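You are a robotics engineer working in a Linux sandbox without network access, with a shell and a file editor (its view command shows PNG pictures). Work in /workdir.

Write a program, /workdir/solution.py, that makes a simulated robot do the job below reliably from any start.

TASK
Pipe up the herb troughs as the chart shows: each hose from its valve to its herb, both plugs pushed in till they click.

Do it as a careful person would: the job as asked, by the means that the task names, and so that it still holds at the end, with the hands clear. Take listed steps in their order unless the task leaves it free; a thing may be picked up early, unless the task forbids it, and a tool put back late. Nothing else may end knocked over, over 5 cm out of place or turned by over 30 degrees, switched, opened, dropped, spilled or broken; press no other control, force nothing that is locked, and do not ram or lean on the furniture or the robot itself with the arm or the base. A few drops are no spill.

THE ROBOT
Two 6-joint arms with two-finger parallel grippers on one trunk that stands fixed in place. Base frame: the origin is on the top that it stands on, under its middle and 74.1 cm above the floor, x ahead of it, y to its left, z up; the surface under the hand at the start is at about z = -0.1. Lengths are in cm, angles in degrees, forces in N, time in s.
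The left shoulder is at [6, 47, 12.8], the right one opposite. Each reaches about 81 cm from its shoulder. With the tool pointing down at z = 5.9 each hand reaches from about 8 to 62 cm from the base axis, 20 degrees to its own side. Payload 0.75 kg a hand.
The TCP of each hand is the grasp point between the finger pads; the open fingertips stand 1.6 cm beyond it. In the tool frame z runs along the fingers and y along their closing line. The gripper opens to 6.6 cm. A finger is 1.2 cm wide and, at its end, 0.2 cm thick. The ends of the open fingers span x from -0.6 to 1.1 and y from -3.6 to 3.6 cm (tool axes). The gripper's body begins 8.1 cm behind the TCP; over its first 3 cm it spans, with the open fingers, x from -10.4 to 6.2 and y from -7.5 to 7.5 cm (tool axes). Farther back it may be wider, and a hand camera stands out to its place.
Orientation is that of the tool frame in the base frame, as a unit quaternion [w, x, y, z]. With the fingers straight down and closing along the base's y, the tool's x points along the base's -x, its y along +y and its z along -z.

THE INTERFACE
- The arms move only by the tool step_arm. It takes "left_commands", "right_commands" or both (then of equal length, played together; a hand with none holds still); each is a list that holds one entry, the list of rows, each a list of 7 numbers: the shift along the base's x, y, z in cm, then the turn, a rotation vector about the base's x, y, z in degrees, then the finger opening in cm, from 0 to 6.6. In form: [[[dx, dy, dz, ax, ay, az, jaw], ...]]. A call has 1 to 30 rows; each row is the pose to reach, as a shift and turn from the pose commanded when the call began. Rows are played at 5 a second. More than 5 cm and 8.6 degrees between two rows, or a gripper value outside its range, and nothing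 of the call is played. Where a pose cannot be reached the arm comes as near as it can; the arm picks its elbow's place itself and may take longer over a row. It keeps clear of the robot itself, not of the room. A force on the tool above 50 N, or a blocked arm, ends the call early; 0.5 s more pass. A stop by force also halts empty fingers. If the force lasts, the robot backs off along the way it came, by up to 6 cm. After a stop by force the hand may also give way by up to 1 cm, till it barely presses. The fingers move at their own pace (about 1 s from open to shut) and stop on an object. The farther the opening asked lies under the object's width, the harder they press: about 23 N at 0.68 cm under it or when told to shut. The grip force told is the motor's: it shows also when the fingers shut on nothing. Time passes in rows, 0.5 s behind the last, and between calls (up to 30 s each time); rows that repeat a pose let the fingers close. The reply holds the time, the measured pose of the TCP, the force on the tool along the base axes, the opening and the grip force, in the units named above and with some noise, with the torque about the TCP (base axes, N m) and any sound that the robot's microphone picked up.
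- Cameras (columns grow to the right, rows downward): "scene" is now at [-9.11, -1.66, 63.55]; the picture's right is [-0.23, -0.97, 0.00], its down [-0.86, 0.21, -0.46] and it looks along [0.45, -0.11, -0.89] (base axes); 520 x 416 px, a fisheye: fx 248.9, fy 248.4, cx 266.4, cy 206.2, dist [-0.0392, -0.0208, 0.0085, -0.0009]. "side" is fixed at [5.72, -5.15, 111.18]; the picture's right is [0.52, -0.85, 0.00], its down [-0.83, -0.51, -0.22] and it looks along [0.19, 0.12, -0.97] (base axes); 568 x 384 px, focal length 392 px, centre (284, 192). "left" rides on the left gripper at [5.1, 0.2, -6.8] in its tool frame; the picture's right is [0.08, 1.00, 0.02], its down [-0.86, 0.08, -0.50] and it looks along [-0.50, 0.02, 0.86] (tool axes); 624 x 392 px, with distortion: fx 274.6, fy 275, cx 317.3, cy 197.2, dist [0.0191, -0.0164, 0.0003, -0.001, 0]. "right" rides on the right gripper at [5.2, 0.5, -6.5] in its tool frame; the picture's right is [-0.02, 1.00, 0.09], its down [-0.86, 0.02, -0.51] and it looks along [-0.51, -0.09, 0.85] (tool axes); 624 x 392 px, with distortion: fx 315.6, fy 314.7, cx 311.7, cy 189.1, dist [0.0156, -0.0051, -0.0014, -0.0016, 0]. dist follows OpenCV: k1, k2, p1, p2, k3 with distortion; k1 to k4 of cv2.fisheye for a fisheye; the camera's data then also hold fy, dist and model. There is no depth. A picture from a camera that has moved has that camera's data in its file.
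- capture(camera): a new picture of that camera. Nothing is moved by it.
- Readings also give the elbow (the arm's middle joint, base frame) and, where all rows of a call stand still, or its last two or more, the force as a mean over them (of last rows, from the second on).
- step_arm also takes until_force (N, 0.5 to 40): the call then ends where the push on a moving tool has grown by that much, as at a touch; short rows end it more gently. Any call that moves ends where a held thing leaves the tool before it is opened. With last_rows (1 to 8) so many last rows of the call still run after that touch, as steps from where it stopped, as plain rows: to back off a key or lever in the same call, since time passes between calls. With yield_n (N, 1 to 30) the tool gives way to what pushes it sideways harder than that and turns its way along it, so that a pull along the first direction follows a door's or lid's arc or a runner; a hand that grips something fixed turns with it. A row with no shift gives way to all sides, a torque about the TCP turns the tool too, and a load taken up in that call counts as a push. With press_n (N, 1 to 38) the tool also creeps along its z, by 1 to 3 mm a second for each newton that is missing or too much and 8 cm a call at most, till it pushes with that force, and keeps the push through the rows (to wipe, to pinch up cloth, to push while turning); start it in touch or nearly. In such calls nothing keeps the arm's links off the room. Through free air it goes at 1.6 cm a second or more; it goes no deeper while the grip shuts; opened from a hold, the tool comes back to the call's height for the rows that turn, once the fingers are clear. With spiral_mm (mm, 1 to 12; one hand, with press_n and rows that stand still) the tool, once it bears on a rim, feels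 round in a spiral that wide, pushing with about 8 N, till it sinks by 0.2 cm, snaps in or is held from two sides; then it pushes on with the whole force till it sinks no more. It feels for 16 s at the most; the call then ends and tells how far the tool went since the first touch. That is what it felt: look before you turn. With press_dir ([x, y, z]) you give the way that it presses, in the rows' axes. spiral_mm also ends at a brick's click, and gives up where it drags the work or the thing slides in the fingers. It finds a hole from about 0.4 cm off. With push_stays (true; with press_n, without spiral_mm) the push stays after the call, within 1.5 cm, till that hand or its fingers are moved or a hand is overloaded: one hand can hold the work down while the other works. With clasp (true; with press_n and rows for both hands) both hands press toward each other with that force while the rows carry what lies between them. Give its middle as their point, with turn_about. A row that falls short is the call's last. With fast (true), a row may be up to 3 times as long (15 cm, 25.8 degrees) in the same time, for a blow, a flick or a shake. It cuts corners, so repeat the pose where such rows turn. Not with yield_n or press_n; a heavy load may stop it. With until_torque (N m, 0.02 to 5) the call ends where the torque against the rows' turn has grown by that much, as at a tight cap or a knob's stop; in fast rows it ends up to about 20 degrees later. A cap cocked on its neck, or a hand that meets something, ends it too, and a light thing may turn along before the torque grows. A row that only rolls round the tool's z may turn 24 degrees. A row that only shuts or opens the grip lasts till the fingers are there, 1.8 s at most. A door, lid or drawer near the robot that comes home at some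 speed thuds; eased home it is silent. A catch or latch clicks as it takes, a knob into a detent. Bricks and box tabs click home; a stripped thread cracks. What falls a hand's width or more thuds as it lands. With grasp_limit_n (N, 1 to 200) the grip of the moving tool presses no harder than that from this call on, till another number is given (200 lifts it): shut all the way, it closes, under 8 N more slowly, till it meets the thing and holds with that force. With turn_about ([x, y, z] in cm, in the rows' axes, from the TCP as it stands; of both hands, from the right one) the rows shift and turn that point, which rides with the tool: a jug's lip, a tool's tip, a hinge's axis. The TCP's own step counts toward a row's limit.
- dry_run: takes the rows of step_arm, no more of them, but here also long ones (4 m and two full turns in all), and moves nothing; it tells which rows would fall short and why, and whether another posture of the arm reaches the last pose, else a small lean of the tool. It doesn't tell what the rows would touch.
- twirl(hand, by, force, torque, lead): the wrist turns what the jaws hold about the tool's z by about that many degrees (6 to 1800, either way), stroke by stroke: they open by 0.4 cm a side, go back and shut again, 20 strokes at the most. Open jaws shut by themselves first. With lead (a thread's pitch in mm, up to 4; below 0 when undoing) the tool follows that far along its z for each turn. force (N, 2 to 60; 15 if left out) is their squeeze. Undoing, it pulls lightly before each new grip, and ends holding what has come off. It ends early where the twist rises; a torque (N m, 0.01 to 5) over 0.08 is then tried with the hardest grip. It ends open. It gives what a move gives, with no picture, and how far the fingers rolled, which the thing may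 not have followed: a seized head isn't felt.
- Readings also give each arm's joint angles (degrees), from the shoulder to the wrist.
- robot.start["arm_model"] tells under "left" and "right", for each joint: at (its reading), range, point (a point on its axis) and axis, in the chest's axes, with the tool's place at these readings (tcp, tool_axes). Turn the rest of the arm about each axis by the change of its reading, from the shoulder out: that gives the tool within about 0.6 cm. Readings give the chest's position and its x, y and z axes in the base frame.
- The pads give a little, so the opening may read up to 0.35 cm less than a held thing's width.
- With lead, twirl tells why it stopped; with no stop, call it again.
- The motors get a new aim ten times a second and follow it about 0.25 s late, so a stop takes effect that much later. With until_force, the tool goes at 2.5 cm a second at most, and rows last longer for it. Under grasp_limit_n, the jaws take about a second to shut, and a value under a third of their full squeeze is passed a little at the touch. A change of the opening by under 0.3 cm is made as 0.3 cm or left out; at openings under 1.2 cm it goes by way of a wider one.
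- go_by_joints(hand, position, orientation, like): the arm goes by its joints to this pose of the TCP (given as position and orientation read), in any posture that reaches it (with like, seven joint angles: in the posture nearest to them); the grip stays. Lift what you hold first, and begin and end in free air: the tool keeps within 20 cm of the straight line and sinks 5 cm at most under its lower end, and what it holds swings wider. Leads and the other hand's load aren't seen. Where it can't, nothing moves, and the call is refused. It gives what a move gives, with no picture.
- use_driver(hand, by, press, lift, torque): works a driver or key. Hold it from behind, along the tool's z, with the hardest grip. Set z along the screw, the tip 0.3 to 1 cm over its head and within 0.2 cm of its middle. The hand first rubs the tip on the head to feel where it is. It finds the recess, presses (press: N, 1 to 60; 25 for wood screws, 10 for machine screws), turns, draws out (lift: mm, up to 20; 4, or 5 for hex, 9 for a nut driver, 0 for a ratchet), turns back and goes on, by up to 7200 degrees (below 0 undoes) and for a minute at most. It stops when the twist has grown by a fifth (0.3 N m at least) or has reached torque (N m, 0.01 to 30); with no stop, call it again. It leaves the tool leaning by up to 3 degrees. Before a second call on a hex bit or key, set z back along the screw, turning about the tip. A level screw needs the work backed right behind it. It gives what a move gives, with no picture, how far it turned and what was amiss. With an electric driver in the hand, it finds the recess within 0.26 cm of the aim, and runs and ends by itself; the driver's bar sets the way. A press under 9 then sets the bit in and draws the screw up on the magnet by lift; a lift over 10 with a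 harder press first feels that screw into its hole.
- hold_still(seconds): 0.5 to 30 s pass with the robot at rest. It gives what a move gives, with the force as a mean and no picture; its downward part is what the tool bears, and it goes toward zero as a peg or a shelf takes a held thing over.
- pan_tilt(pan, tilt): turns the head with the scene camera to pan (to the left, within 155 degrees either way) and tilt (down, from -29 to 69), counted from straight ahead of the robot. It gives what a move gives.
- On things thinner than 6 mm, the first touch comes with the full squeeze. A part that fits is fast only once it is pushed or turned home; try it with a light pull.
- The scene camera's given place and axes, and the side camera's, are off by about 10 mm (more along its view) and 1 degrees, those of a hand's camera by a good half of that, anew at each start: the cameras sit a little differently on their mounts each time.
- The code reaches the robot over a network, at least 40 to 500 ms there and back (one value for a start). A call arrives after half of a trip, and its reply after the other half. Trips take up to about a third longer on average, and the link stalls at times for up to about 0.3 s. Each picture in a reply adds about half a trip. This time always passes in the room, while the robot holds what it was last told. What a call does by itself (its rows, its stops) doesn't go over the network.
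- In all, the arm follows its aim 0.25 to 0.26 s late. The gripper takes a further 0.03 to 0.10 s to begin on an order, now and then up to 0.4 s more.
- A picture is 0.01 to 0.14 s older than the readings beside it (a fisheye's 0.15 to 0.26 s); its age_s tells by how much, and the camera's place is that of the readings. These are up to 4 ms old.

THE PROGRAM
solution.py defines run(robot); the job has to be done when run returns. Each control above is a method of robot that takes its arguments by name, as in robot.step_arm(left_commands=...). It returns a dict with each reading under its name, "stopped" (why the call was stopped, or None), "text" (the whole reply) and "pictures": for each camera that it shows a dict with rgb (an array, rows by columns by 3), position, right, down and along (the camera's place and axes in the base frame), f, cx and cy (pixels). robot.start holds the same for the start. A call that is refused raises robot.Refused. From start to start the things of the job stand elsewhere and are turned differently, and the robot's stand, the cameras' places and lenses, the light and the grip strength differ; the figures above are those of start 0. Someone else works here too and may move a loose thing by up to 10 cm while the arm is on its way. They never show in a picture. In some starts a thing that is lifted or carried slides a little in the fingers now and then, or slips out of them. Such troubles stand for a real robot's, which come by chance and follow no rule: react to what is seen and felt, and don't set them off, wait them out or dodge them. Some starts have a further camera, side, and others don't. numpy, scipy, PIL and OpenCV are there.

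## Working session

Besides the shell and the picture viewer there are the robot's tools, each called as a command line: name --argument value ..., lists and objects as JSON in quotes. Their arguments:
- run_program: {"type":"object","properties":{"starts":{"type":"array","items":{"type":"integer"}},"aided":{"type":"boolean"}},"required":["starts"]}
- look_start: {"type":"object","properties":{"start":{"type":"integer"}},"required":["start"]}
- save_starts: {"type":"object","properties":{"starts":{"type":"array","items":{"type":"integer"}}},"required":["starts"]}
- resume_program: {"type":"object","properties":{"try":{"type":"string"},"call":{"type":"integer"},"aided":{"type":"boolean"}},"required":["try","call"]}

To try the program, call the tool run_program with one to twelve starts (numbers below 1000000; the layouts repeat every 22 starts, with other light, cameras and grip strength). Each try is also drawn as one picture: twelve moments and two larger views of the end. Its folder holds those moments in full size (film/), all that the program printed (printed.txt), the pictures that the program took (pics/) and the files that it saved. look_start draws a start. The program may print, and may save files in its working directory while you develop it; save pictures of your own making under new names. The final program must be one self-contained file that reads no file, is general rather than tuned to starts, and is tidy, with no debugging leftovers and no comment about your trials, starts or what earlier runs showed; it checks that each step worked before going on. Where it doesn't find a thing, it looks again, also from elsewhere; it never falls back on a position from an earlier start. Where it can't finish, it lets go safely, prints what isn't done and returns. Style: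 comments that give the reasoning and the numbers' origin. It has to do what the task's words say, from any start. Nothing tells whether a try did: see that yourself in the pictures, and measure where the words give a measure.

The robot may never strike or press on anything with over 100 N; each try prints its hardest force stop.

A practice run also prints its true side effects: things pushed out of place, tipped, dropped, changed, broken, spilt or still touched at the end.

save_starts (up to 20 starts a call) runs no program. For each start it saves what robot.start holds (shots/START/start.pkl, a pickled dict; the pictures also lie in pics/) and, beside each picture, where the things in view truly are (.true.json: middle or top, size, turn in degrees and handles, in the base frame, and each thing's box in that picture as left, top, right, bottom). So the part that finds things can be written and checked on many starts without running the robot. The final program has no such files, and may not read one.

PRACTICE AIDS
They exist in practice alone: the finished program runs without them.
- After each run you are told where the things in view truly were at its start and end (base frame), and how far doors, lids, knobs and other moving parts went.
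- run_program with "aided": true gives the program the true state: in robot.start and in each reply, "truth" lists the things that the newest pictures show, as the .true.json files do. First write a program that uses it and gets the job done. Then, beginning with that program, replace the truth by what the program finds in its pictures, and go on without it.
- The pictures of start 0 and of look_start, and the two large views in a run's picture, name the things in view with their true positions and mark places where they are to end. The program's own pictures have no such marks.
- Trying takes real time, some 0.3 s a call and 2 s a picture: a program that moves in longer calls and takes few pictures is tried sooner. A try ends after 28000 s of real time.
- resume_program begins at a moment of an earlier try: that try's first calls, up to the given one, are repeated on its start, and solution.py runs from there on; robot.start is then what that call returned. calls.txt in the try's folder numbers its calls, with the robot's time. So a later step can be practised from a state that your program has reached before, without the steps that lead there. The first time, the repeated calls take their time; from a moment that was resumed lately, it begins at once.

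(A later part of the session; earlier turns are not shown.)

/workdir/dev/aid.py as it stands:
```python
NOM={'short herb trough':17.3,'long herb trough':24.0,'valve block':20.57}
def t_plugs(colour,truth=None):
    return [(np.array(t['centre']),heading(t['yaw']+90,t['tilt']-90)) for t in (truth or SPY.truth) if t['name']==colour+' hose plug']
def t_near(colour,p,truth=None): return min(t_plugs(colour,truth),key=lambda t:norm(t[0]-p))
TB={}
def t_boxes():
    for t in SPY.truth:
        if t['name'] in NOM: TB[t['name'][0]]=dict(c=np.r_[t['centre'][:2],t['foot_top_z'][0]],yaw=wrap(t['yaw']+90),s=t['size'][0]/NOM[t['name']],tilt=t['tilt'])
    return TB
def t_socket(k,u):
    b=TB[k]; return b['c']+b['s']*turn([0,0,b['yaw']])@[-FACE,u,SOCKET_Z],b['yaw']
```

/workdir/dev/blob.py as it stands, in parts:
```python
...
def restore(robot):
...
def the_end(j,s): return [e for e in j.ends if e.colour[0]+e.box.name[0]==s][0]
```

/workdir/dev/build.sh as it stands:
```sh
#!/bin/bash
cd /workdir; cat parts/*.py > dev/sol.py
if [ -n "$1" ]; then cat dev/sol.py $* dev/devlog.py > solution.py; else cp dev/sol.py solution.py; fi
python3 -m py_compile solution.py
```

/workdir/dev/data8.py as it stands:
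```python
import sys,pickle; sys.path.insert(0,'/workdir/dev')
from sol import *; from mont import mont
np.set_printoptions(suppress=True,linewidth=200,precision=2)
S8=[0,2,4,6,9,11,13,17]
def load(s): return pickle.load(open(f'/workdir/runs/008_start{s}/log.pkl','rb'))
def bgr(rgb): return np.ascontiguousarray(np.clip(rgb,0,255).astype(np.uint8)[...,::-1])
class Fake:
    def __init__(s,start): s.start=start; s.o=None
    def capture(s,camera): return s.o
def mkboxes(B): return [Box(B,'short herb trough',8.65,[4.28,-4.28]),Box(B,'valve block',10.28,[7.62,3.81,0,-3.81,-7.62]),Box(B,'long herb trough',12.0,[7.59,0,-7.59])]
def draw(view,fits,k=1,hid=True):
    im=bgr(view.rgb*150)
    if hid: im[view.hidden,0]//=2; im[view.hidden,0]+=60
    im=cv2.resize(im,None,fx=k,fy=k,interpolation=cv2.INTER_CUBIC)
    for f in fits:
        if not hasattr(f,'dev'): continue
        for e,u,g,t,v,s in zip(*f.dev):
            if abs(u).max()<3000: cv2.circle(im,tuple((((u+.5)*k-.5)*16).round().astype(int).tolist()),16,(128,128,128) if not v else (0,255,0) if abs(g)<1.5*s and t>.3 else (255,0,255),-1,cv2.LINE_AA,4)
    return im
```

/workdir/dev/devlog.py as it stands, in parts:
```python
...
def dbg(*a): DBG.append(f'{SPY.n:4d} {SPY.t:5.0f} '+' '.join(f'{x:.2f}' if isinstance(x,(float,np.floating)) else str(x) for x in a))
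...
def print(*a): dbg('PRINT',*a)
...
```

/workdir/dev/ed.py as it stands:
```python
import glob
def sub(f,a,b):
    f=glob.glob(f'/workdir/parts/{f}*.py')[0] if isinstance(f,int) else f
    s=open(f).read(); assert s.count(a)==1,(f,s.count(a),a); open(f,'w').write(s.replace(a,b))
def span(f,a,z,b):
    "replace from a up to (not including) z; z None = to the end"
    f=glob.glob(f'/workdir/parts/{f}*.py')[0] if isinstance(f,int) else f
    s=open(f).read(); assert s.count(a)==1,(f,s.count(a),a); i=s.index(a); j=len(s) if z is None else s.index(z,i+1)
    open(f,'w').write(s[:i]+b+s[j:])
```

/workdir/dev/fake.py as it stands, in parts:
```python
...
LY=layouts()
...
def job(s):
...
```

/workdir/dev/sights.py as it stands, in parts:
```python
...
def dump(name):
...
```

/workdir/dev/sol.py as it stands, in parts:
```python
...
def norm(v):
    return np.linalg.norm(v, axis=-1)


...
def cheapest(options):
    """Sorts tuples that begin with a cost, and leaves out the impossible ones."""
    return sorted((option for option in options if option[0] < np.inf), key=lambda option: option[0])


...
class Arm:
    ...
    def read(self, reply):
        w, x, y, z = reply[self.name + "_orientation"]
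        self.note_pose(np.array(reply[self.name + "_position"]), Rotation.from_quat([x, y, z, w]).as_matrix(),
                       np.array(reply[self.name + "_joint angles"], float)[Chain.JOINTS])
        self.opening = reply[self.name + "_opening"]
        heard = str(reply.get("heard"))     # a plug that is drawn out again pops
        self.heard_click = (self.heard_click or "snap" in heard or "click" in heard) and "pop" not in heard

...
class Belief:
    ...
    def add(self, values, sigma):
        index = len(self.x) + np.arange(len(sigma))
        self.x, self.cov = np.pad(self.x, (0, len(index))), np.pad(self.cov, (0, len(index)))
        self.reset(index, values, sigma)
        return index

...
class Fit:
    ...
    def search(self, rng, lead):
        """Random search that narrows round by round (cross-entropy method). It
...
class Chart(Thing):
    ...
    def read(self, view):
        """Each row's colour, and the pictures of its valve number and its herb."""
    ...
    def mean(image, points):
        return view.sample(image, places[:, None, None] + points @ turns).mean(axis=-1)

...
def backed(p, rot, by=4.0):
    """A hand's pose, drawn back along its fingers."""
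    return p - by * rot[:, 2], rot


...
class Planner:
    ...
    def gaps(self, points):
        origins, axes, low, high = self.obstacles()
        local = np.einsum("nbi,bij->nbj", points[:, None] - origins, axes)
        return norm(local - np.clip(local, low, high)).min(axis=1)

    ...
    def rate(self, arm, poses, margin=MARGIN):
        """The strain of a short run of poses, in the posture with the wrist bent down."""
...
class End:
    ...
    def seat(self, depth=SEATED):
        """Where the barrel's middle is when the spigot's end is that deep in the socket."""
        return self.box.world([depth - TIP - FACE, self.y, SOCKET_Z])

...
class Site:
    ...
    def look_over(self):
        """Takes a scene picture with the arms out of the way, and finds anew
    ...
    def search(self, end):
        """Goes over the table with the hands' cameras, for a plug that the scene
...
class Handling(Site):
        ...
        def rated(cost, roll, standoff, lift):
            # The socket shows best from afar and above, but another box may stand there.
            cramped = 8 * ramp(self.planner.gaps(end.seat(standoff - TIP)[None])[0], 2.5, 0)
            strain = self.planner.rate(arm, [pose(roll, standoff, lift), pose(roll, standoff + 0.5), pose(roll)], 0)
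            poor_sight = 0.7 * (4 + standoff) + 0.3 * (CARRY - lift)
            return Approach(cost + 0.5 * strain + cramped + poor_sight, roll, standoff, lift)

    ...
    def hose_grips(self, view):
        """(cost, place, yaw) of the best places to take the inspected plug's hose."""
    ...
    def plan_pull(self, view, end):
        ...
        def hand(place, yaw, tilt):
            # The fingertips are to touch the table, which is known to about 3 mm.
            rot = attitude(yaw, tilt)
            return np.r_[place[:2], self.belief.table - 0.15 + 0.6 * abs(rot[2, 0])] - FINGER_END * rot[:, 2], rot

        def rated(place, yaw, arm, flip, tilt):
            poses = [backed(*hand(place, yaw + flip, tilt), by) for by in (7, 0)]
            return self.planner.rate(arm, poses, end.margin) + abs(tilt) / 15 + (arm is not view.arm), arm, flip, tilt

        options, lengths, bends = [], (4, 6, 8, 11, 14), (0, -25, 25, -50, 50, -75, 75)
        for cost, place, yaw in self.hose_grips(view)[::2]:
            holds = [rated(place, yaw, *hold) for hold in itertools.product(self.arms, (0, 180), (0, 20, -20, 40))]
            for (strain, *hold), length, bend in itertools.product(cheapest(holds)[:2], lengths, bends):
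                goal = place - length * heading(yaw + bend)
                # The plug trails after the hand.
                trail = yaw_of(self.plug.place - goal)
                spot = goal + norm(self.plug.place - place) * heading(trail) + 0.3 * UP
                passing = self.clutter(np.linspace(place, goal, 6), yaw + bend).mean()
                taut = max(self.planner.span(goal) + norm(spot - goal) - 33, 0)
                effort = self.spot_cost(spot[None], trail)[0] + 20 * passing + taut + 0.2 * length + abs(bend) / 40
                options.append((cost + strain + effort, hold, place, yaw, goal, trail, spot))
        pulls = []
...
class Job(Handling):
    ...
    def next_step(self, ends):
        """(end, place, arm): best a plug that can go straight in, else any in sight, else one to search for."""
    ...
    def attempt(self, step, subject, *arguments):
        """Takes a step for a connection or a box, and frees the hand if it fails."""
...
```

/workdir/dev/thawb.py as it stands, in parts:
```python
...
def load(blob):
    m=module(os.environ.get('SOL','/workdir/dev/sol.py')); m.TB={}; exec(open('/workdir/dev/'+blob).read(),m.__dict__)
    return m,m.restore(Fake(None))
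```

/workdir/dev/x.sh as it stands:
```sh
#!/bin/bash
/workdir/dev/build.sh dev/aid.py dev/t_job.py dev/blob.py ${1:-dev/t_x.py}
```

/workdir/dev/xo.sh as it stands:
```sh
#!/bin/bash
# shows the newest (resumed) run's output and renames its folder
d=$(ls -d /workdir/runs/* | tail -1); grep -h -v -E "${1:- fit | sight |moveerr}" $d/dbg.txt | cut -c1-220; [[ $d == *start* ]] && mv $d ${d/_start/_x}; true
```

```bash
cd /workdir/dev; cat > o_creep.py <<'E'
from fake import *
import re
rows=[]
for d in sorted(glob.glob('/workdir/runs/0*_start*')):
    if int(d.split('/')[-1][:3])<33 or not os.path.exists(d+'/dbg.txt'): continue
    s=int(d.split('start')[-1]); L=open(d+'/dbg.txt').read().split('\n')
    if s%22 not in LY: continue
    J=job(s%22); E={e.colour[0]+e.box.name[0]:e for e in J.ends}
    steps=[]
    for l in L:
        if 'CANDS' in l: steps.append(dict(c={m[0]:np.array(list(map(float,m[1].split(',')))) for m in re.findall(r'(\w\w)\(([-\d,]+)\)',l)},ok=False,e=None,ev=[]))
        elif 'FETCH' in l and steps: m=re.search(r'the (\w+) plug at the (\w+)',l); steps[-1]['e']=m[1][0]+m[2][0]
        elif 'work_in ->' in l and steps and 'False' not in l: steps[-1]['ok']=True
        elif steps and ('PULL' in l or 'PRINT' in l or 'LAY DOWN' in l) and 'Not done' not in l and 'All hoses' not in l: steps[-1]['ev'].append('N' if 'None' in l else 'P' if 'PULL' in l else 'L' if 'LAY' in l else 'x')
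    done=set()
    for k,st in enumerate(steps):
        if not st['ok'] or st['e'][0] in done: continue
        done.add(st['e'][0]); tw=[n for n in E if n[0]==st['e'][0] and n!=st['e']][0]
        if k+1>=len(steps) or tw not in st['c'] or st['e'] not in st['c']: continue
        after=next((x['c'][tw] for x in steps[k+1:k+2] if tw in x['c']),None)
        ev='|'.join(''.join(x['ev']) for x in steps[k+1:] if x['e']==tw); ok=any(x['ok'] for x in steps[k+1:] if x['e']==tw)
        rows.append(dict(run=d.split('/')[-1],s=s,e=st['e'],tw=tw,a0=st['c'][st['e']],b0=st['c'][tw],b1=after,seat=E[st['e']].seat(),yaw=E[st['e']].box.yaw,seat2=E[tw].seat(),yaw2=E[tw].box.yaw,ev=ev,ok=ok,
            gap=None if after is None else J.planner.gaps(np.r_[after[:2],0.3][None])[0],nth=len(done)))
pickle.dump(rows,open('creep.pkl','wb')); print(len(rows),sum(r['b1'] is None for r in rows))
R=[r for r in rows if r['b1'] is not None]
for lo,hi in((0,3),(3,5),(5,7),(7,10),(10,14),(14,99)):
    X=[r for r in R if lo<=r['gap']<hi]; print(lo,hi,len(X),'pull %.2f'%np.mean(['P' in r['ev'] for r in X]),'x %.2f'%np.mean(['x' in r['ev'] for r in X]),'N %.2f'%np.mean(['N' in r['ev'] for r in X]),'fail',sum(not r['ok'] for r in X))
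for r in R:
    if r['gap']<6: print(r['run'],r['e'],r['a0'],'->',r['seat'][:2].round(),'| twin',r['b0'],'->',r['b1'],'gap %.1f'%r['gap'],r['seat2'][:2].round(),r['ev'],r['ok'],r['nth'])
E
python3 o_creep.py
```

```text
404 0
0 3 9 pull 0.67 x 0.11 N 0.00 fail 0
3 5 46 pull 0.46 x 0.28 N 0.02 fail 8
5 7 65 pull 0.34 x 0.15 N 0.02 fail 1
7 10 90 pull 0.19 x 0.10 N 0.02 fail 6
10 14 113 pull 0.19 x 0.08 N 0.02 fail 5
14 99 81 pull 0.12 x 0.12 N 0.01 fail 5
033_start22 rs [42. 49. 20.] -> [36. 24.] | twin [45. 42. 40.] -> [36. 27.  0.] gap 4.0 [44.  8.] P| True 5
033_start23 wv [ 41.   2. -20.] -> [52.  4.] | twin [ 39.  -6. -10.] -> [ 41.  -9. -40.] gap 4.1 [ 47. -21.]  True 2
033_start25 ol [ 40. -36.  40.] -> [ 44. -33.] | twin [ 39. -32.  20.] -> [ 42. -30. -30.] gap 3.8 [50. -8.]  True 2
033_start25 rs [ 38.  34. -30.] -> [40. 25.] | twin [36. 29.  0.] -> [37. 28. 40.] gap 5.0 [46.  6.] x|P| True 4
033_start35 wv [31. -6.  0.] -> [38.  1.] | twin [ 31. -17.   0.] -> [ 32. -18. -30.] gap 5.0 [ 46. -27.]  True 3
033_start35 ol [ 30. -36. -30.] -> [ 52. -32.] | twin [ 32. -31. -50.] -> [ 38. -27.  70.] gap 5.8 [39. -3.]  True 4
033_start39 wl [ 34. -13. -50.] -> [ 38. -25.] | twin [ 48.  -1. -20.] -> [38. -9. 10.] gap 4.3 [52.  2.] xL|Px|P|xL|xL|xL|P|xL|P False 2
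033_start39 rs [ 40.  34. -40.] -> [45. 22.] | twin [ 38.  28. -20.] -> [43. 25. 20.] gap 4.5 [59. 10.] x|P|xL|xL|P|L|L|L|L|L|L|L|L|L|L|L False 4
033_start39 bv [45. 13. 20.] -> [54.  5.] | twin [41. 22. 20.] -> [  43.   21. -140.] gap 3.1 [48. 30.]  True 5
034_start27 yv [36.  2. 10.] -> [45.  5.] | twin [ 39. -12.   0.] -> [ 39. -12. -20.] gap 4.3 [ 39. -24.]  True 1
034_start27 ol [ 42. -40.   0.] -> [ 50. -35.] | twin [ 41. -33. -20.] -> [ 42. -32.  20.] gap 4.9 [46. -6.]  True 2
034_start27 wv [ 31. -16.  10.] -> [46. -3.] | twin [  35.  -26. -160.] -> [ 35. -25. 150.] gap 5.5 [ 44. -29.] x|P| True 5
034_start29 bv [38.  4. 10.] -> [49.  7.] | twin [37. 16. 20.] -> [37. 22. 40.] gap 5.1 [46. 36.]  True 1
034_start29 yl [ 42. -11. -10.] -> [ 49. -10.] | twin [ 44.  -1. -10.] -> [47.  4.  0.] gap 3.8 [49. 11.]  True 2
034_start30 rs [48. 44.  0.] -> [47. 18.] | twin [49. 33.  0.] -> [45. 17. 40.] gap 3.0 [45.  7.] x|P| True 5
034_start32 ol [ 34. -38. -40.] -> [ 49. -36.] | twin [ 39. -17.   0.] -> [ 39. -19.  50.] gap 4.1 [49. -6.] P| True 3
034_start34 yv [26.  1. 70.] -> [44.  2.] | twin [35. -4. 60.] -> [ 42. -15. -30.] gap 4.4 [ 38. -25.] xL|P|xL| True 4
034_start36 wv [ 36. -11.  20.] -> [42. -5.] | twin [ 36. -20.  20.] -> [ 39. -21. -20.] gap 4.9 [ 44. -31.]  True 1
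034_start36 rs [30. 27.  0.] -> [48. 20.] | twin [31. 17.  0.] -> [ 40.  -3. -40.] gap 3.4 [44.  7.] x|P| True 5
034_start37 bs [35. 30. 10.] -> [41. 28.] | twin [36. 19. 10.] -> [ 37.  14. -10.] gap 2.7 [45.  6.] P| True 1
034_start40 ol [ 40. -37. -10.] -> [ 46. -32.] | twin [ 40. -25. -10.] -> [ 42. -22.   0.] gap 5.8 [43. -5.]  True 1
034_start40 yv [31.  4. 30.] -> [43.  6.] | twin [  38.   -7. -170.] -> [ 39.  -9. -10.] gap 5.8 [ 47. -16.] P| True 3
034_start40 rv [ 40.  16. -10.] -> [42. 10.] | twin [35. 32. 30.] -> [35. 31. 40.] gap 5.5 [42. 24.]  True 4
034_start41 rs [35. 36. 10.] -> [49. 27.] | twin [34. 23. 10.] -> [48. 20. 50.] gap 5.6 [49.  1.] L| True 4
034_start42 ol [ 39. -40.   0.] -> [ 44. -41.] | twin [ 37. -35. -20.] -> [ 39. -34.  10.] gap 4.5 [42. -8.]  True 3
034_start42 rs [29. 29. 30.] -> [46. 22.] | twin [33. 19. 30.] -> [ 39.  14. -10.] gap 3.7 [40.  8.]  True 4
037_start112 wv [ 33. -12.  40.] -> [48. -3.] | twin [ 44. -20.  30.] -> [ 44. -21. -20.] gap 4.3 [ 46. -28.]  True 3
037_start23 wv [40.  5.  0.] -> [52.  4.] | twin [39. -5.  0.] -> [ 44.  -9. -10.] gap 1.3 [ 47. -21.]  True 3
037_start36 yv [  28.    8. -160.] -> [43.  3.] | twin [34. -4. 10.] -> [ 37.  -7. -20.] gap 5.5 [ 43. -23.]  True 3
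037_start37 bs [35. 30. 10.] -> [41. 28.] | twin [36. 20. 10.] -> [ 37.  14. -10.] gap 2.7 [45.  6.] P| True 1
037_start39 bs [37. 26. 30.] -> [48. 30.] | twin [45. 13. 10.] -> [ 42.  15. -40.] gap 4.2 [54.  5.] xL|P|P|L False 4
037_start42 ol [ 39. -39.   0.] -> [ 44. -41.] | twin [ 37. -35. -20.] -> [ 39. -34.  10.] gap 4.5 [42. -8.]  True 3
037_start44 rs [42. 48. 20.] -> [36. 24.] | twin [45. 42. 40.] -> [36. 27.  0.] gap 4.0 [44.  8.] P|xL|xL|xL|P| True 3
037_start50 yv [ 44.   7. -10.] -> [47.  4.] | twin [ 41.  -3. -10.] -> [ 43.  -5. -10.] gap 4.2 [ 59. -21.]  True 1
037_start50 rs [43. 39. 10.] -> [48. 22.] | twin [41. 24. 10.] -> [42. 20. 10.] gap 5.8 [47.  8.]  True 3
037_start62 rv [39. 16.  0.] -> [42. 10.] | twin [35. 32. 30.] -> [35. 30. 40.] gap 5.9 [42. 24.]  True 1
037_start62 yv [31.  4. 30.] -> [43.  6.] | twin [38. -9. 10.] -> [ 39.  -9. -20.] gap 5.8 [ 47. -16.]  True 2
037_start62 wl [ 38. -18.  20.] -> [ 46. -24.] | twin [ 37. -11.  10.] -> [39. -8. 20.] gap 5.7 [43. -2.]  True 4
040_start39 bs [37. 26. 30.] -> [48. 30.] | twin [45. 12. 10.] -> [ 42.  15. -30.] gap 4.2 [54.  5.]  False 4
040_start47 ol [ 41. -38.  30.] -> [ 44. -33.] | twin [ 39. -31.  20.] -> [ 42. -28. -20.] gap 4.1 [50. -8.]  True 1
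040_start47 rs [ 38.  34. -20.] -> [40. 25.] | twin [36. 29.  0.] -> [38. 26. 30.] gap 3.5 [46.  6.] P| True 4
040_start49 wv [ 31. -15.  20.] -> [46. -3.] | twin [  34.  -25. -140.] -> [ 34. -24. -40.] gap 5.5 [ 44. -29.]  True 2
040_start50 yv [ 44.   7. -10.] -> [47.  4.] | twin [ 41.  -3. -10.] -> [ 42.  -5. -10.] gap 5.2 [ 59. -21.]  True 1
040_start50 rs [44. 39. 10.] -> [48. 22.] | twin [41. 24. 10.] -> [42. 20. 10.] gap 5.8 [47.  8.]  True 3
040_start51 ov [ 33. -16.  30.] -> [50. -0.] | twin [ 37. -27.  30.] -> [ 41. -23. -50.] gap 5.8 [ 45. -24.]  True 5
040_start52 rs [47. 44.  0.] -> [47. 18.] | twin [49. 33.  0.] -> [42. 23. 70.] gap 5.9 [45.  7.] P|P|P| True 5
040_start57 wv [31. -7.  0.] -> [38.  1.] | twin [ 31. -17.   0.] -> [ 33. -17. -30.] gap 4.3 [ 46. -27.] P| True 5
040_start61 bs [37. 26. 30.] -> [48. 30.] | twin [45. 12. 10.] -> [ 43.  14. -30.] gap 4.3 [54.  5.] P| True 4
040_start66 bv [ 20.   7. -50.] -> [42.  0.] | twin [ 25.  16. -30.] -> [31. 19. 50.] gap 2.8 [44. 28.]  True 1
043_start58 yv [29.  6. 10.] -> [43.  3.] | twin [34. -4. 10.] -> [ 37.  -7. -20.] gap 5.5 [ 43. -23.]  True 3
043_start59 bs [35. 30. 10.] -> [41. 28.] | twin [36. 20. 10.] -> [ 37.  14. -10.] gap 2.7 [45.  6.]  True 1
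043_start60 wv [28. -6.  0.] -> [42. -7.] | twin [ 26.  -7. -30.] -> [ 38. -11.  20.] gap 5.0 [ 39. -30.] xL|P| True 5
043_start64 ol [ 39. -40.   0.] -> [ 44. -41.] | twin [ 37. -35. -20.] -> [ 39. -34.  10.] gap 4.5 [42. -8.]  True 3
043_start65 ov [ 34. -23.   0.] -> [ 58. -10.] | twin [ 32. -36.   0.] -> [ 41. -35. -70.] gap 4.3 [ 44. -36.]  True 2
043_start65 wv [ 35. -10.  20.] -> [57. -6.] | twin [ 41. -13.  30.] -> [  51.  -16. -180.] gap 1.8 [ 45. -29.] P|xL|P| True 3
043_start71 rs [39. 34. 20.] -> [43. 19.] | twin [38. 28. 40.] -> [40. 19. 40.] gap 4.3 [45.  9.] P|xL|P False 5
043_start83 bs [37. 26. 30.] -> [48. 30.] | twin [44. 13. 10.] -> [ 43.  15. -30.] gap 3.5 [54.  5.] x|P| True 4
043_start85 ol [ 37. -38. -10.] -> [ 43. -28.] | twin [ 35. -24.   0.] -> [ 42. -20. -20.] gap 4.9 [62. -8.]  False 3
048_start105 bv [44. 14. 20.] -> [54.  5.] | twin [40. 24. 20.] -> [43. 25. 50.] gap 4.5 [48. 30.] xL|xL|xL|P False 3
048_start107 rs [35. 36. 10.] -> [49. 27.] | twin [35. 22.  0.] -> [48. 13. 10.] gap 5.4 [49.  1.] P|P| True 2
048_start107 ol [ 37. -38. -10.] -> [ 43. -28.] | twin [ 36. -24.   0.] -> [ 43. -20. -20.] gap 3.9 [62. -8.]  True 4
048_start71 ol [ 42. -40.   0.] -> [ 50. -35.] | twin [ 42. -33. -20.] -> [ 43. -31.  20.] gap 3.5 [46. -6.]  True 1
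048_start71 wv [ 31. -16.  10.] -> [46. -3.] | twin [  35.  -25. -120.] -> [ 35. -25. -50.] gap 5.5 [ 44. -29.] P| True 2
048_start81 bs [35. 30. 10.] -> [41. 28.] | twin [36. 19. 10.] -> [ 37.  11. -10.] gap 4.3 [45.  6.]  True 2
048_start81 wl [ 34. -15.  20.] -> [ 43. -23.] | twin [32. -8. 10.] -> [44. -0. 30.] gap 5.6 [47.  3.] P|P|P|P| True 5
048_start88 yv [30. -4. 20.] -> [43.  4.] | twin [ 36. -13.  10.] -> [ 36. -12. -40.] gap 4.3 [ 38. -25.]  True 4
048_start93 ol [ 42. -41. -10.] -> [ 50. -35.] | twin [ 41. -33. -30.] -> [ 42. -32.  20.] gap 4.9 [46. -6.] xL| True 1
048_start93 wv [ 31. -16.  10.] -> [46. -3.] | twin [  35.  -25. -120.] -> [ 35. -25. -50.] gap 5.5 [ 44. -29.] P| True 2
049_start115 ol [ 42. -40.   0.] -> [ 50. -35.] | twin [ 42. -33. -20.] -> [ 43. -31.  10.] gap 3.5 [46. -6.] P| True 1
049_start115 wv [ 31. -15.  20.] -> [46. -3.] | twin [  35.  -26. -120.] -> [  35.  -25. -100.] gap 5.5 [ 44. -29.] P| True 2
049_start115 rs [39. 34. 20.] -> [43. 19.] | twin [39. 28. 40.] -> [41. 17. 30.] gap 3.6 [45.  9.] P| True 5
049_start129 ov [ 36. -24.   0.] -> [62. -8.] | twin [ 37. -38. -10.] -> [ 37. -33. -70.] gap 5.5 [ 43. -28.]  True 5
049_start91 ol [ 41. -37.  30.] -> [ 44. -33.] | twin [ 40. -32.  20.] -> [ 42. -30. -30.] gap 3.8 [50. -8.] P| True 1
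049_start94 yv [ 44.   7. -20.] -> [47.  4.] | twin [ 42.  -3. -20.] -> [42. -4.  0.] gap 5.2 [ 59. -21.]  True 1
049_start94 rs [43. 39. 10.] -> [48. 22.] | twin [41. 24. 10.] -> [43. 21. 10.] gap 5.3 [47.  8.]  True 3
049_start95 bv [38.  4. 10.] -> [49.  7.] | twin [38. 16. 10.] -> [37. 23. 40.] gap 4.8 [46. 36.]  True 3
049_start96 rs [48. 44.  0.] -> [47. 18.] | twin [49. 34. 10.] -> [44. 21. 50.] gap 4.0 [45.  7.] P|P| True 5
049_start97 rs [ 50.  41. -20.] -> [48. 18.] | twin [ 39.  26. -60.] -> [44. 23. 70.] gap 4.6 [51.  3.] P| True 4
055_start132 bv [ 20.   7. -50.] -> [42.  0.] | twin [ 26.  16. -30.] -> [32. 19. 40.] gap 1.9 [44. 28.] P| True 1
055_start143 yv [37. -1.  0.] -> [46.  8.] | twin [ 37. -12.   0.] -> [ 36.  -7. -40.] gap 5.1 [ 45. -23.]  True 4
055_start144 yv [27.  2. 60.] -> [44.  2.] | twin [35. -4. 60.] -> [ 43. -11. -10.] gap 2.8 [ 38. -25.] P| True 3
055_start147 bs [35. 30. 10.] -> [41. 28.] | twin [36. 19. 10.] -> [ 38.  13. -10.] gap 2.3 [45.  6.] P| True 1
055_start147 yv [ 32.  14. -40.] -> [43.  9.] | twin [ 30.   7. -30.] -> [ 36.  -7. -30.] gap 5.7 [ 39. -17.]  True 5
055_start150 rv [40. 16.  0.] -> [42. 10.] | twin [34. 32. 30.] -> [35. 30. 40.] gap 5.9 [42. 24.]  True 1
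055_start150 ol [ 40. -36. -10.] -> [ 46. -32.] | twin [ 40. -24. -10.] -> [ 42. -21.  10.] gap 5.9 [43. -5.]  True 3
055_start152 ol [ 39. -40.   0.] -> [ 44. -41.] | twin [ 37. -35. -20.] -> [ 38. -35.  10.] gap 5.7 [42. -8.]  True 2
055_start153 wv [30. -8. 40.] -> [57. -6.] | twin [ 40. -14.  30.] -> [ 54. -15.  10.] gap 3.1 [ 45. -29.] Nx|Nx|Nx|Nx|Nx|Nx False 3
```

```bash
cd /workdir/dev; cat > o_creep2.py <<'E'
from fake import *
R=pickle.load(open('creep.pkl','rb'))
A=np.array([r['a0'][:2] for r in R]); B=np.array([r['b0'][:2] for r in R]); B1=np.array([r['b1'][:2] for r in R]); S=np.array([r['seat'][:2] for r in R]); S2=np.array([r['seat2'][:2] for r in R])
d=S-A; c=B1-B; w=norm(A-B)
for lo,hi in((-10,3),(3,8),(8,13),(13,18),(18,23),(23,40)):
  for wl,wh in((0,11),(11,50)):
    m=(d[:,0]>=lo)&(d[:,0]<hi)&(w>=wl)&(w<wh); print(lo,hi,'w',wl,m.sum(),'creep x',np.percentile(c[m,0],[10,50,90]).round(1),'trouble %.2f'%np.mean([len(r['ev'])>0 for r,k in zip(R,m) if k]))
X=np.c_[d[:,0],abs(d[:,1]),w,B[:,0]-A[:,0],np.ones(len(R))]; k=np.linalg.lstsq(X,c[:,0],rcond=None)[0]; print(k.round(2),(c[:,0]-X@k).std(),c[:,0].std())
X=np.c_[d[:,1],B[:,1]-A[:,1],[r['yaw']-r['a0'][2] if abs(r['a0'][2])<100 else 0 for r in R]]; k=np.linalg.lstsq(X,c[:,1],rcond=None)[0]; print(k.round(2),(c[:,1]-X@k).std(),c[:,1].std())
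for r,x,y in zip(R,d[:,0],(S2-B)[:,0]):
    if x>17 and x>y+8: print(r['run'],r['e'],r['a0'],'->',r['seat'][:2].round(),'| twin',r['b0'],'->',r['b1'],'gap %.1f'%r['gap'],r['seat2'][:2].round(),r['ev'][:20],r['ok'])
print()
for r,x,y in zip(R,d[:,0],(S2-B)[:,0]):
    if y>17 and y>x+8 and int(r['run'][:3])>=40: print(r['run'],r['e'],r['a0'],'->',r['seat'][:2].round(),'| twin',r['b0'],'->',r['b1'],'gap %.1f'%r['gap'],r['seat2'][:2].round(),r['ev'][:20],r['ok'])
E
python3 o_creep2.py
```

```text
-10 3 w 0 17 creep x [-6.6 -1.   1.4] trouble 0.59
-10 3 w 11 17 creep x [-7.8 -1.   1.4] trouble 0.29
3 8 w 0 68 creep x [-2.  1.  3.] trouble 0.29
3 8 w 11 43 creep x [-2.  0.  2.] trouble 0.26
8 13 w 0 57 creep x [0.  1.  4.4] trouble 0.25
8 13 w 11 74 creep x [-2.  0.  3.] trouble 0.32
13 18 w 0 28 creep x [0.  1.  6.6] trouble 0.46
13 18 w 11 55 creep x [-2.  1.  4.] trouble 0.27
18 23 w 0 22 creep x [0. 3. 6.] trouble 0.23
18 23 w 11 13 creep x [0. 2. 4.] trouble 0.38
23 40 w 0 4 creep x [3.3 4.  4. ] trouble 0.00
23 40 w 11 6 creep x [-1.   2.  11.5] trouble 0.17
[ 0.22 -0.14 -0.14 -0.19  1.25] 2.6446164860847343 3.1715137027527343
[ 0.3   0.11 -0.06] 4.345903426927082 5.745966051937024
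033_start35 ol [ 30. -36. -30.] -> [ 52. -32.] | twin [ 32. -31. -50.] -> [ 38. -27.  70.] gap 5.8 [39. -3.]  True
034_start34 yv [26.  1. 70.] -> [44.  2.] | twin [35. -4. 60.] -> [ 42. -15. -30.] gap 4.4 [ 38. -25.] xL|P|xL| True
034_start43 ov [ 26. -23.   0.] -> [ 58. -10.] | twin [ 31. -35.   0.] -> [  34.  -36. -100.] gap 11.2 [ 44. -36.]  True
037_start48 bv [ 27.  -4. -30.] -> [44. -3.] | twin [ 33.  10. -10.] -> [33. 11. 40.] gap 12.2 [41. 26.]  True
040_start39 ov [ 29. -15. -30.] -> [49. -0.] | twin [ 28. -23. -10.] -> [ 29. -15. -90.] gap 10.4 [ 39. -32.]  True
040_start50 ov [ 23. -29.  90.] -> [46. -7.] | twin [ 31. -30.  90.] -> [ 35. -24. -40.] gap 10.2 [ 45. -28.]  True
040_start51 ov [ 33. -16.  30.] -> [50. -0.] | twin [ 37. -27.  30.] -> [ 41. -23. -50.] gap 5.8 [ 45. -24.]  True
040_start61 ov [ 29. -15. -30.] -> [49. -0.] | twin [ 29. -23. -10.] -> [ 29. -17. -90.] gap 10.4 [ 39. -32.]  True
040_start63 bv [34.  2.  0.] -> [55. -3.] | twin [38. 10.  0.] -> [37.  9. 70.] gap 12.1 [45. 34.] xL| True
043_start65 ov [ 34. -23.   0.] -> [ 58. -10.] | twin [ 32. -36.   0.] -> [ 41. -35. -70.] gap 4.3 [ 44. -36.]  True
043_start65 wv [ 35. -10.  20.] -> [57. -6.] | twin [ 41. -13.  30.] -> [  51.  -16. -180.] gap 1.8 [ 45. -29.] P|xL|P| True
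043_start83 ov [ 29. -15. -30.] -> [49. -0.] | twin [ 29. -23. -10.] -> [ 29. -15. -90.] gap 10.4 [ 39. -32.]  True
043_start85 bv [34.  2. 10.] -> [55. -3.] | twin [36. 10. 10.] -> [34.  9. 90.] gap 14.8 [45. 34.]  True
048_start105 ov [ 22. -20. -10.] -> [49. -0.] | twin [ 23. -25.  10.] -> [ 27. -21. -90.] gap 12.6 [ 39. -32.]  True
048_start107 bv [37.  2. 10.] -> [55. -3.] | twin [40. 11. 10.] -> [41. 12. 50.] gap 10.5 [45. 34.]  True
048_start107 yv [32.  1. 20.] -> [52. -1.] | twin [37. -9. 10.] -> [ 43. -13. -20.] gap 6.3 [ 48. -14.]  True
049_start127 rv [ 38.  28. -20.] -> [59. 10.] | twin [ 40.  34. -40.] -> [42. 34. 60.] gap 8.5 [45. 22.] P| True
049_start127 ov [ 30. -15. -30.] -> [49. -0.] | twin [ 29. -23. -10.] -> [ 29. -23. -80.] gap 10.6 [ 39. -32.]  True
049_start129 bv [ 30.   6. -10.] -> [55. -3.] | twin [ 32.  12. -10.] -> [36. 15. 60.] gap 16.3 [45. 34.]  True
049_start129 wv [37. -5.  0.] -> [58. -6.] | twin [ 36. -14.   0.] -> [ 39. -17. -40.] gap 8.7 [ 45. -21.]  True
049_start129 ov [ 36. -24.   0.] -> [62. -8.] | twin [ 37. -38. -10.] -> [ 37. -33. -70.] gap 5.5 [ 43. -28.]  True
049_start94 ov [ 23. -29.  90.] -> [46. -7.] | twin [ 31. -30.  90.] -> [ 34. -26. -50.] gap 9.6 [ 45. -28.]  True
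049_start99 ol [ 27. -32. -20.] -> [ 57. -33.] | twin [ 32. -20. -10.] -> [ 30. -20. 110.] gap 12.5 [41. -3.]  True
055_start144 yv [27.  2. 60.] -> [44.  2.] | twin [35. -4. 60.] -> [ 43. -11. -10.] gap 2.8 [ 38. -25.] P| True
055_start153 ov [ 34. -23.   0.] -> [ 58. -10.] | twin [ 32. -35.   0.] -> [  33.  -36. -100.] gap 12.2 [ 44. -36.]  True
055_start153 wv [30. -8. 40.] -> [57. -6.] | twin [ 40. -14.  30.] -> [ 54. -15.  10.] gap 3.1 [ 45. -29.] Nx|Nx|Nx|Nx|Nx|Nx False

040_start39 yl [39. -2. 30.] -> [ 38. -17.] | twin [35.  7. 30.] -> [34.  7. 40.] gap 15.5 [57.  8.] L|P|x|P|L|P|x|Px|L|P True
040_start39 wl [ 31. -11. -10.] -> [ 38. -25.] | twin [ 33.  -2. -10.] -> [34. -3. 30.] gap 11.4 [52.  2.] P|P|L|Px|P|x|P| True
040_start39 rs [ 40.  34. -40.] -> [45. 22.] | twin [ 38.  28. -20.] -> [ 36.  20. -20.] gap 9.4 [59. 10.] P|xL|xL False
040_start50 yv [ 44.   7. -10.] -> [47.  4.] | twin [ 41.  -3. -10.] -> [ 42.  -5. -10.] gap 5.2 [ 59. -21.]  True
040_start53 bs [ 33.  18. -20.] -> [47. 26.] | twin [ 30.   8. -30.] -> [ 31.   7. -60.] gap 20.3 [53. -5.] L|L|L| True
040_start55 wv [34.  2.  0.] -> [42.  1.] | twin [ 33. -12. -10.] -> [ 33. -12. -40.] gap 10.2 [ 51. -28.]  True
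040_start55 ov [ 32. -20. -10.] -> [41. -3.] | twin [ 27. -31. -10.] -> [ 27. -24. -70.] gap 16.2 [ 57. -33.] xL| True
040_start57 yv [ 36.  -0. -10.] -> [37.  9.] | twin [ 22. -14. -50.] -> [ 22. -13. -50.] gap 16.0 [ 40. -23.]  True
040_start57 ov [ 31. -31. -60.] -> [39. -3.] | twin [ 31. -37. -30.] -> [ 30. -32. -60.] gap 14.6 [ 52. -32.]  True
040_start61 wl [ 31. -13. -20.] -> [ 38. -25.] | twin [ 33.  -1. -10.] -> [33. -3. 40.] gap 11.9 [52.  2.] P|L|L|P|L| True
040_start61 yl [39. -2. 30.] -> [ 38. -17.] | twin [35.  8. 30.] -> [35.  6. 40.] gap 15.5 [57.  8.]  True
040_start61 rs [ 39.  34. -40.] -> [45. 22.] | twin [ 37.  28. -20.] -> [ 37.  21. -30.] gap 8.8 [59. 10.]  True
040_start66 ov [ 29. -21. -20.] -> [39. -7.] | twin [ 24. -39. -30.] -> [ 24. -35. -70.] gap 18.7 [ 45. -38.]  True
043_start45 rs [ 31.  31. -30.] -> [40. 24.] | twin [ 25.  21. -30.] -> [ 29.  10. -30.] gap 15.6 [51. 15.]  True
043_start56 yl [35. -3. 60.] -> [ 38. -25.] | twin [26.  1. 60.] -> [25. -5. 80.] gap 20.0 [44.  2.]  True
043_start59 rv [ 24.  10. -20.] -> [40. 12.] | twin [22. 34. 40.] -> [23. 26. 80.] gap 16.8 [48. 22.] xL|xL|xL|xL|xL|xL|xL False
043_start60 rv [33. 12. 10.] -> [41.  4.] | twin [24. 32. 30.] -> [24. 31. 70.] gap 20.6 [44. 20.]  True
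043_start64 bv [34. -7. 40.] -> [41.  0.] | twin [25.  5. 40.] -> [26. 11. 50.] gap 15.0 [46. 31.]  True
043_start83 yl [39. -2. 30.] -> [ 38. -17.] | twin [35.  8. 20.] -> [35.  7. 30.] gap 14.8 [57.  8.] L| True
043_start83 wl [ 31. -11. -10.] -> [ 38. -25.] | twin [ 33.  -2. -10.] -> [33. -4. 30.] gap 11.1 [52.  2.] Nx|P|P|P|P|P|P|Nx|P| False
043_start83 rs [ 40.  34. -40.] -> [45. 22.] | twin [ 38.  28. -20.] -> [ 36.  20. -20.] gap 9.4 [59. 10.] P| True
043_start85 ol [ 37. -38. -10.] -> [ 43. -28.] | twin [ 35. -24.   0.] -> [ 42. -20. -20.] gap 4.9 [62. -8.]  False
048_start105 wl [ 31. -13. -20.] -> [ 38. -25.] | twin [ 33.  -2. -10.] -> [32. -4. 40.] gap 11.7 [52.  2.] P|L|P|L|P|L|P| True
048_start105 yl [ 30. -10. -20.] -> [ 38. -17.] | twin [35.  6. 10.] -> [34.  7. 40.] gap 15.5 [57.  8.]  False
048_start107 ol [ 37. -38. -10.] -> [ 43. -28.] | twin [ 36. -24.   0.] -> [ 43. -20. -20.] gap 3.9 [62. -8.]  True
048_start107 wl [ 36. -13.  10.] -> [ 45. -21.] | twin [37. -5.  0.] -> [37. -1. 30.] gap 11.7 [58. -6.]  True
048_start81 rv [30. 14.  0.] -> [40. 12.] | twin [21. 34. 40.] -> [23. 30. 80.] gap 15.9 [48. 22.]  True
048_start88 ov [ 26. -22. -30.] -> [39. -7.] | twin [ 23. -36. -20.] -> [ 25. -28. -50.] gap 14.5 [ 45. -38.]  True
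049_start101 yv [ 36.  -0. -10.] -> [37.  9.] | twin [ 22. -13. -40.] -> [ 22. -13. -50.] gap 16.0 [ 40. -23.]  True
049_start101 ov [ 32. -31. -50.] -> [39. -3.] | twin [ 31. -36. -30.] -> [ 28. -31. -60.] gap 15.0 [ 52. -32.]  True
049_start103 rv [30. 15.  0.] -> [40. 12.] | twin [21. 34. 40.] -> [23. 31. 80.] gap 15.9 [48. 22.] xL| True
049_start127 yl [40. -2. 20.] -> [ 38. -17.] | twin [36.  5. 10.] -> [35.  5. 20.] gap 15.5 [57.  8.]  True
049_start97 bs [ 34.  11. -40.] -> [47. 26.] | twin [ 28.   6. -30.] -> [ 29.   5. -70.] gap 22.8 [53. -5.] L|L|L|P|L| True
049_start99 wv [33.  2.  0.] -> [42.  1.] | twin [33. -8.  0.] -> [ 34.  -9. -30.] gap 7.7 [ 51. -28.]  True
055_start132 ov [ 28. -23. -30.] -> [39. -7.] | twin [ 24. -38. -20.] -> [ 23. -34. -60.] gap 19.1 [ 45. -38.]  True
055_start143 wv [33.  2.  0.] -> [42.  1.] | twin [33. -9.  0.] -> [ 35. -10. -30.] gap 7.4 [ 51. -28.]  True
055_start143 ov [ 32. -20. -10.] -> [41. -3.] | twin [ 28. -33. -20.] -> [ 29. -18. -50.] gap 13.5 [ 57. -33.]  True
055_start152 bv [33. -5. 40.] -> [41.  0.] | twin [25.  5. 40.] -> [25.  8. 50.] gap 16.2 [46. 31.]  True
```

```bash
cd /workdir; for d in runs/04[89]_start* runs/055_start*; do grep -h "PULL\|TUG\|FETCH" $d/dbg.txt | grep -B1 TUG | grep -A1 PULL | grep -v "^--" | sed "s/^/${d#runs/} /" | cut -c1-190; done; cat runs/04[89]_start*/dbg.txt runs/055_start*/dbg.txt | grep -c "PULL.*array"; cat runs/04[89]_start*/dbg.txt runs/055_start*/dbg.txt | grep -c "PULL.*None"; grep -c "PULL.*None" runs/04[389]_start*/dbg.txt runs/055_start*/dbg.txt | grep -v ":0"
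```

```text
048_start107  327   705  PULL p103 the red plug at the valve block ('left', array([38.07, 12.11,  1.12]), array([27.07, 12.09,  1.12]))
048_start107  339   740  TUG [37.23 12.63  2.25] short 10.18
048_start81  716  1325  PULL p246 the white plug at the valve block ('right', array([35.95, -4.25,  1.1 ]), array([25.77, -8.42,  1.1 ]))
048_start81  732  1354  TUG [29.28 -6.95  2.08] short 3.81
048_start93  699  1200  PULL p230 the red plug at the valve block ('left', array([32.99, 15.74,  1.1 ]), array([29.64,  2.15,  1.1 ]))
048_start93  715  1228  TUG [30.72  5.98  2.04] short 3.98
048_start93  726  1245  PULL p233 the red plug at the valve block ('left', array([37.35,  7.66,  1.12]), array([26.37, -1.19,  1.12]))
048_start93  739  1271  TUG [32.49  3.83  2.07] short 7.91
049_start103 1091  2059  PULL p393 the white plug at the valve block ('right', array([ 29.92, -13.92,   1.2 ]), array([ 27.78, -27.76,   1.2 ]))
049_start103 1104  2089  TUG [ 29.07 -18.78   2.24] short 9.07
049_start127  624  1380  PULL p212 the white plug at the valve block ('right', array([31.58, -7.87,  1.13]), array([ 24.3 , -16.12,   1.13]))
049_start127  637  1414  TUG [ 29.26 -10.4    2.35] short 7.57
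049_start96  644  1464  PULL p223 the red plug at the valve block ('left', array([37.54, 12.24,  0.81]), array([29.83,  4.39,  0.81]))
049_start96  659  1500  TUG [31.81  6.38  1.69] short 2.80
055_start144  648  1235  PULL p218 the red plug at the valve block ('left', array([31.39, 14.17,  0.54]), array([20.79, 11.27,  0.54]))
055_start144  659  1264  TUG [30.48 13.8   1.6 ] short 10.02
055_start146  539   985  PULL p180 the orange plug at the valve block ('right', array([ 31.06, -23.57,   1.37]), array([ 28.37, -34.24,   1.37]))
055_start146  550  1013  TUG [ 30.29 -27.02   2.3 ] short 7.46
74
6
runs/043_start83/dbg.txt:4
runs/055_start153/dbg.txt:6
```

```bash
cd /workdir/dev; python3 - <<'E'
import sys; sys.path.insert(0,'/workdir/dev')
from ed import *
span(60,"        def rated(place, yaw, arm, flip, tilt):","                goal = place - length",'''        def rated(place, yaw, arm, flip, skew, tilt):
            poses = [backed(*hand(place, yaw + flip + skew, tilt), by) for by in (7, 0)]
            awkward = abs(tilt) / 15 + abs(skew) / 3 + (arm is not view.arm)
            return self.planner.rate(arm, poses, end.margin) + awkward, arm, flip + skew, tilt

        # Beside a box the hand may have to come askew; up to 40 degrees the hose still passes between the fingers.
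        skews = (0, 40, -40) if end.setbacks >= 2 else (0,)
        attitudes = list(itertools.product(self.arms, (0, 180), skews, (0, 20, -20, 40, 50)))
        options, lengths, bends = [], (4, 6, 8, 11, 14), (0, -25, 25, -50, 50, -75, 75)
        for cost, place, yaw in self.hose_grips(view)[::2]:
            holds = [rated(place, yaw, *hold) for hold in attitudes]
            for (strain, *hold), length, bend in itertools.product(cheapest(holds)[:2], lengths, bends):
''')
E
cat > t_x.py <<'E'
def test(robot):
    j=restore(robot); e=the_end(j,'wl'); e.setbacks=3
    for _ in range(6):
        j.look_over()
        j.attempt(j.fetch,*j.next_step([e]))
        if e.clicked or e.setbacks>=8: break
E
./x.sh; echo ok
```

```text
ok
```

resume_program --try "055_start153" --call 421

```text
start 153: the program ran to its end; ended at 1109 s after 104 calls; force stops 0; side effects: drip white hose is still touched; picture: runs/057_start153/film.png
truly, at the start (base frame, cm): drip hose with red plugs middle [24.0, 20.1, -0.6]; red hose plug middle [31.2, 30.6, -0.2], turned -55.0 degrees; red hose plug middle [37.3, 20.7, -0.2], turned -66.0 degrees; drip hose with blue plugs middle [21.3, 2.0, -0.4]; blue hose plug middle [27.8, 12.9, -0.2], turned -62.0 degrees; blue hose plug middle [36.1, -0.4, -0.2], turned -84.0 degrees; drip hose with yellow plugs middle [32.4, 2.2, -0.6]; yellow hose plug middle [46.3, 3.8, -0.2], turned -102.0 degrees; yellow hose plug middle [41.3, -4.9, -0.2], turned -99.0 degrees; drip hose with white plugs middle [27.7, -15.7, -0.6]; white hose plug middle [33.2, -5.4, -0.2], turned -51.0 degrees; white hose plug middle [41.6, -13.4, -0.2], turned -67.0 degrees; drip hose with orange plugs middle [21.4, -28.9, -0.6]; orange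 hose plug middle [34.0, -22.7, -0.2], turned -88.0 degrees; orange hose plug middle [32.1, -35.6, -0.2], turned -90.0 degrees; short herb trough middle [57.3, 25.8, 5.2], turned -120.0 degrees
truly, at the end (base frame, cm): drip hose with red plugs middle [24.0, 20.1, -0.6]; red hose plug middle [31.2, 30.6, -0.2], turned -55.0 degrees; red hose plug middle [37.3, 20.7, -0.2], turned -66.0 degrees; drip hose with blue plugs middle [21.6, -0.5, -0.6]; blue hose plug middle [27.9, 13.0, -0.2], turned -53.0 degrees; blue hose plug middle [36.0, -7.0, 0.0], turned -94.0 degrees; drip hose with yellow plugs middle [39.7, -9.4, 0.7]; yellow hose plug middle [53.1, 0.5, 3.5], turned -67.0 degrees; yellow hose plug middle [45.4, -21.5, 3.5], turned -97.0 degrees; drip hose with white plugs middle [44.5, -12.9, 0.6]; white hose plug middle [56.1, -6.2, 3.5], turned -66.0 degrees; white hose plug middle [55.8, -15.3, -0.2], turned -80.0 degrees; drip hose with orange plugs middle [42.6, -20.3, 1.8]; orange hose plug middle [57.6, -9.5, 3.5], turned -68.0 degrees; orange hose plug middle [44.0, -36.3, 3.5], turned -97.0 degrees; long herb trough middle [50.5, -29.5, 5.4], turned -96.0 degrees
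```

```bash
cd /workdir; dev/xo.sh; ls runs/057_x153/pics | grep -v json | tr '\n' ' '
```

```text
   1     0 CANDS p1 rv(38,21,20) bv(36,-7,0) rs(32,31,30) wl(54,-15,10) bs(28,13,40)
   1     0 FETCH the white plug at the long trough [ 53.65 -14.77  -0.32]
   3   896  WAY white p2 [0.3 0.  0.  1. ]
   7   903  PULL p3 the white plug at the long trough None
   7   903 PRINT the white plug at the long trough: the plug cannot be taken as it lies
  10   908 CANDS p4 rv(38,21,20) bv(36,-7,0) rs(32,31,30) bs(28,13,40) wl(54,-15,-140)
  10   908 FETCH the white plug at the long trough [ 53.66 -14.77  -0.32]
  12   913  WAY white p5 [0.48 0.   3.   1.  ]
  16   920  PULL p6 the white plug at the long trough ('right', array([ 45.68, -15.08,   0.33]), array([36.75, -3.87,  0.33]))
  22   942    shut 0.00
  29   951  TUG [ 44.03 -12.68   1.65] short 11.43
  34   959 CANDS p7 rv(37,21,30) bv(36,-7,0) rs(32,31,30) wl(54,-14,20) bs(28,13,40)
  34   959 FETCH the white plug at the long trough [ 53.66 -14.41  -0.33]
  36   964  WAY white p8 [0.01 0.   0.   0.  ]
  40   972  PULL p9 the white plug at the long trough ('right', array([ 41.18, -18.74,   0.33]), array([34.78, -6.06,  0.33]))
  46   990    shut 0.00
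  54  1001  TUG [ 39.37 -14.59   1.87] short 9.70
  59  1009 CANDS p10 rv(38,21,20) rs(32,31,30) bv(36,-7,0) bs(28,13,40) wl(54,-14,20)
  59  1009 FETCH the white plug at the long trough [ 54.14 -14.47  -0.33]
  61  1019  WAY white p11 [0.01 0.   0.   0.  ]
  65  1027  PULL p12 the white plug at the long trough ('right', array([ 40.67, -19.65,   0.21]), array([ 28.7 , -11.78,   0.21]))
  69  1043    shut 0.40
  76  1053  TUG [ 39.57 -19.15   1.63] short 13.14
  81  1062 CANDS p13 rv(38,21,20) rs(32,31,30) bv(36,-7,0) bs(28,13,40) wl(56,-15,20)
  81  1062 FETCH the white plug at the long trough [ 55.61 -14.64  -0.33]
  83  1066  WAY white p14 [0.42 2.5  5.5  0.  ]
  87  1074  PULL p15 the white plug at the long trough ('right', array([ 42.15, -18.  ,   0.32]), array([35.27, -5.59,  0.32]))
  93  1093    shut 0.00
 103  1107  TUG [ 39.65 -12.25   1.96] short 8.00
 104  1109 END cpu 48.08 pics 15
474_scene.png 476_right.png 479_right.png 483_scene.png 485_right.png 488_right.png 508_scene.png 510_right.png 513_right.png 533_scene.png 535_right.png 538_right.png 555_scene.png 557_right.png 560_right.png 
```

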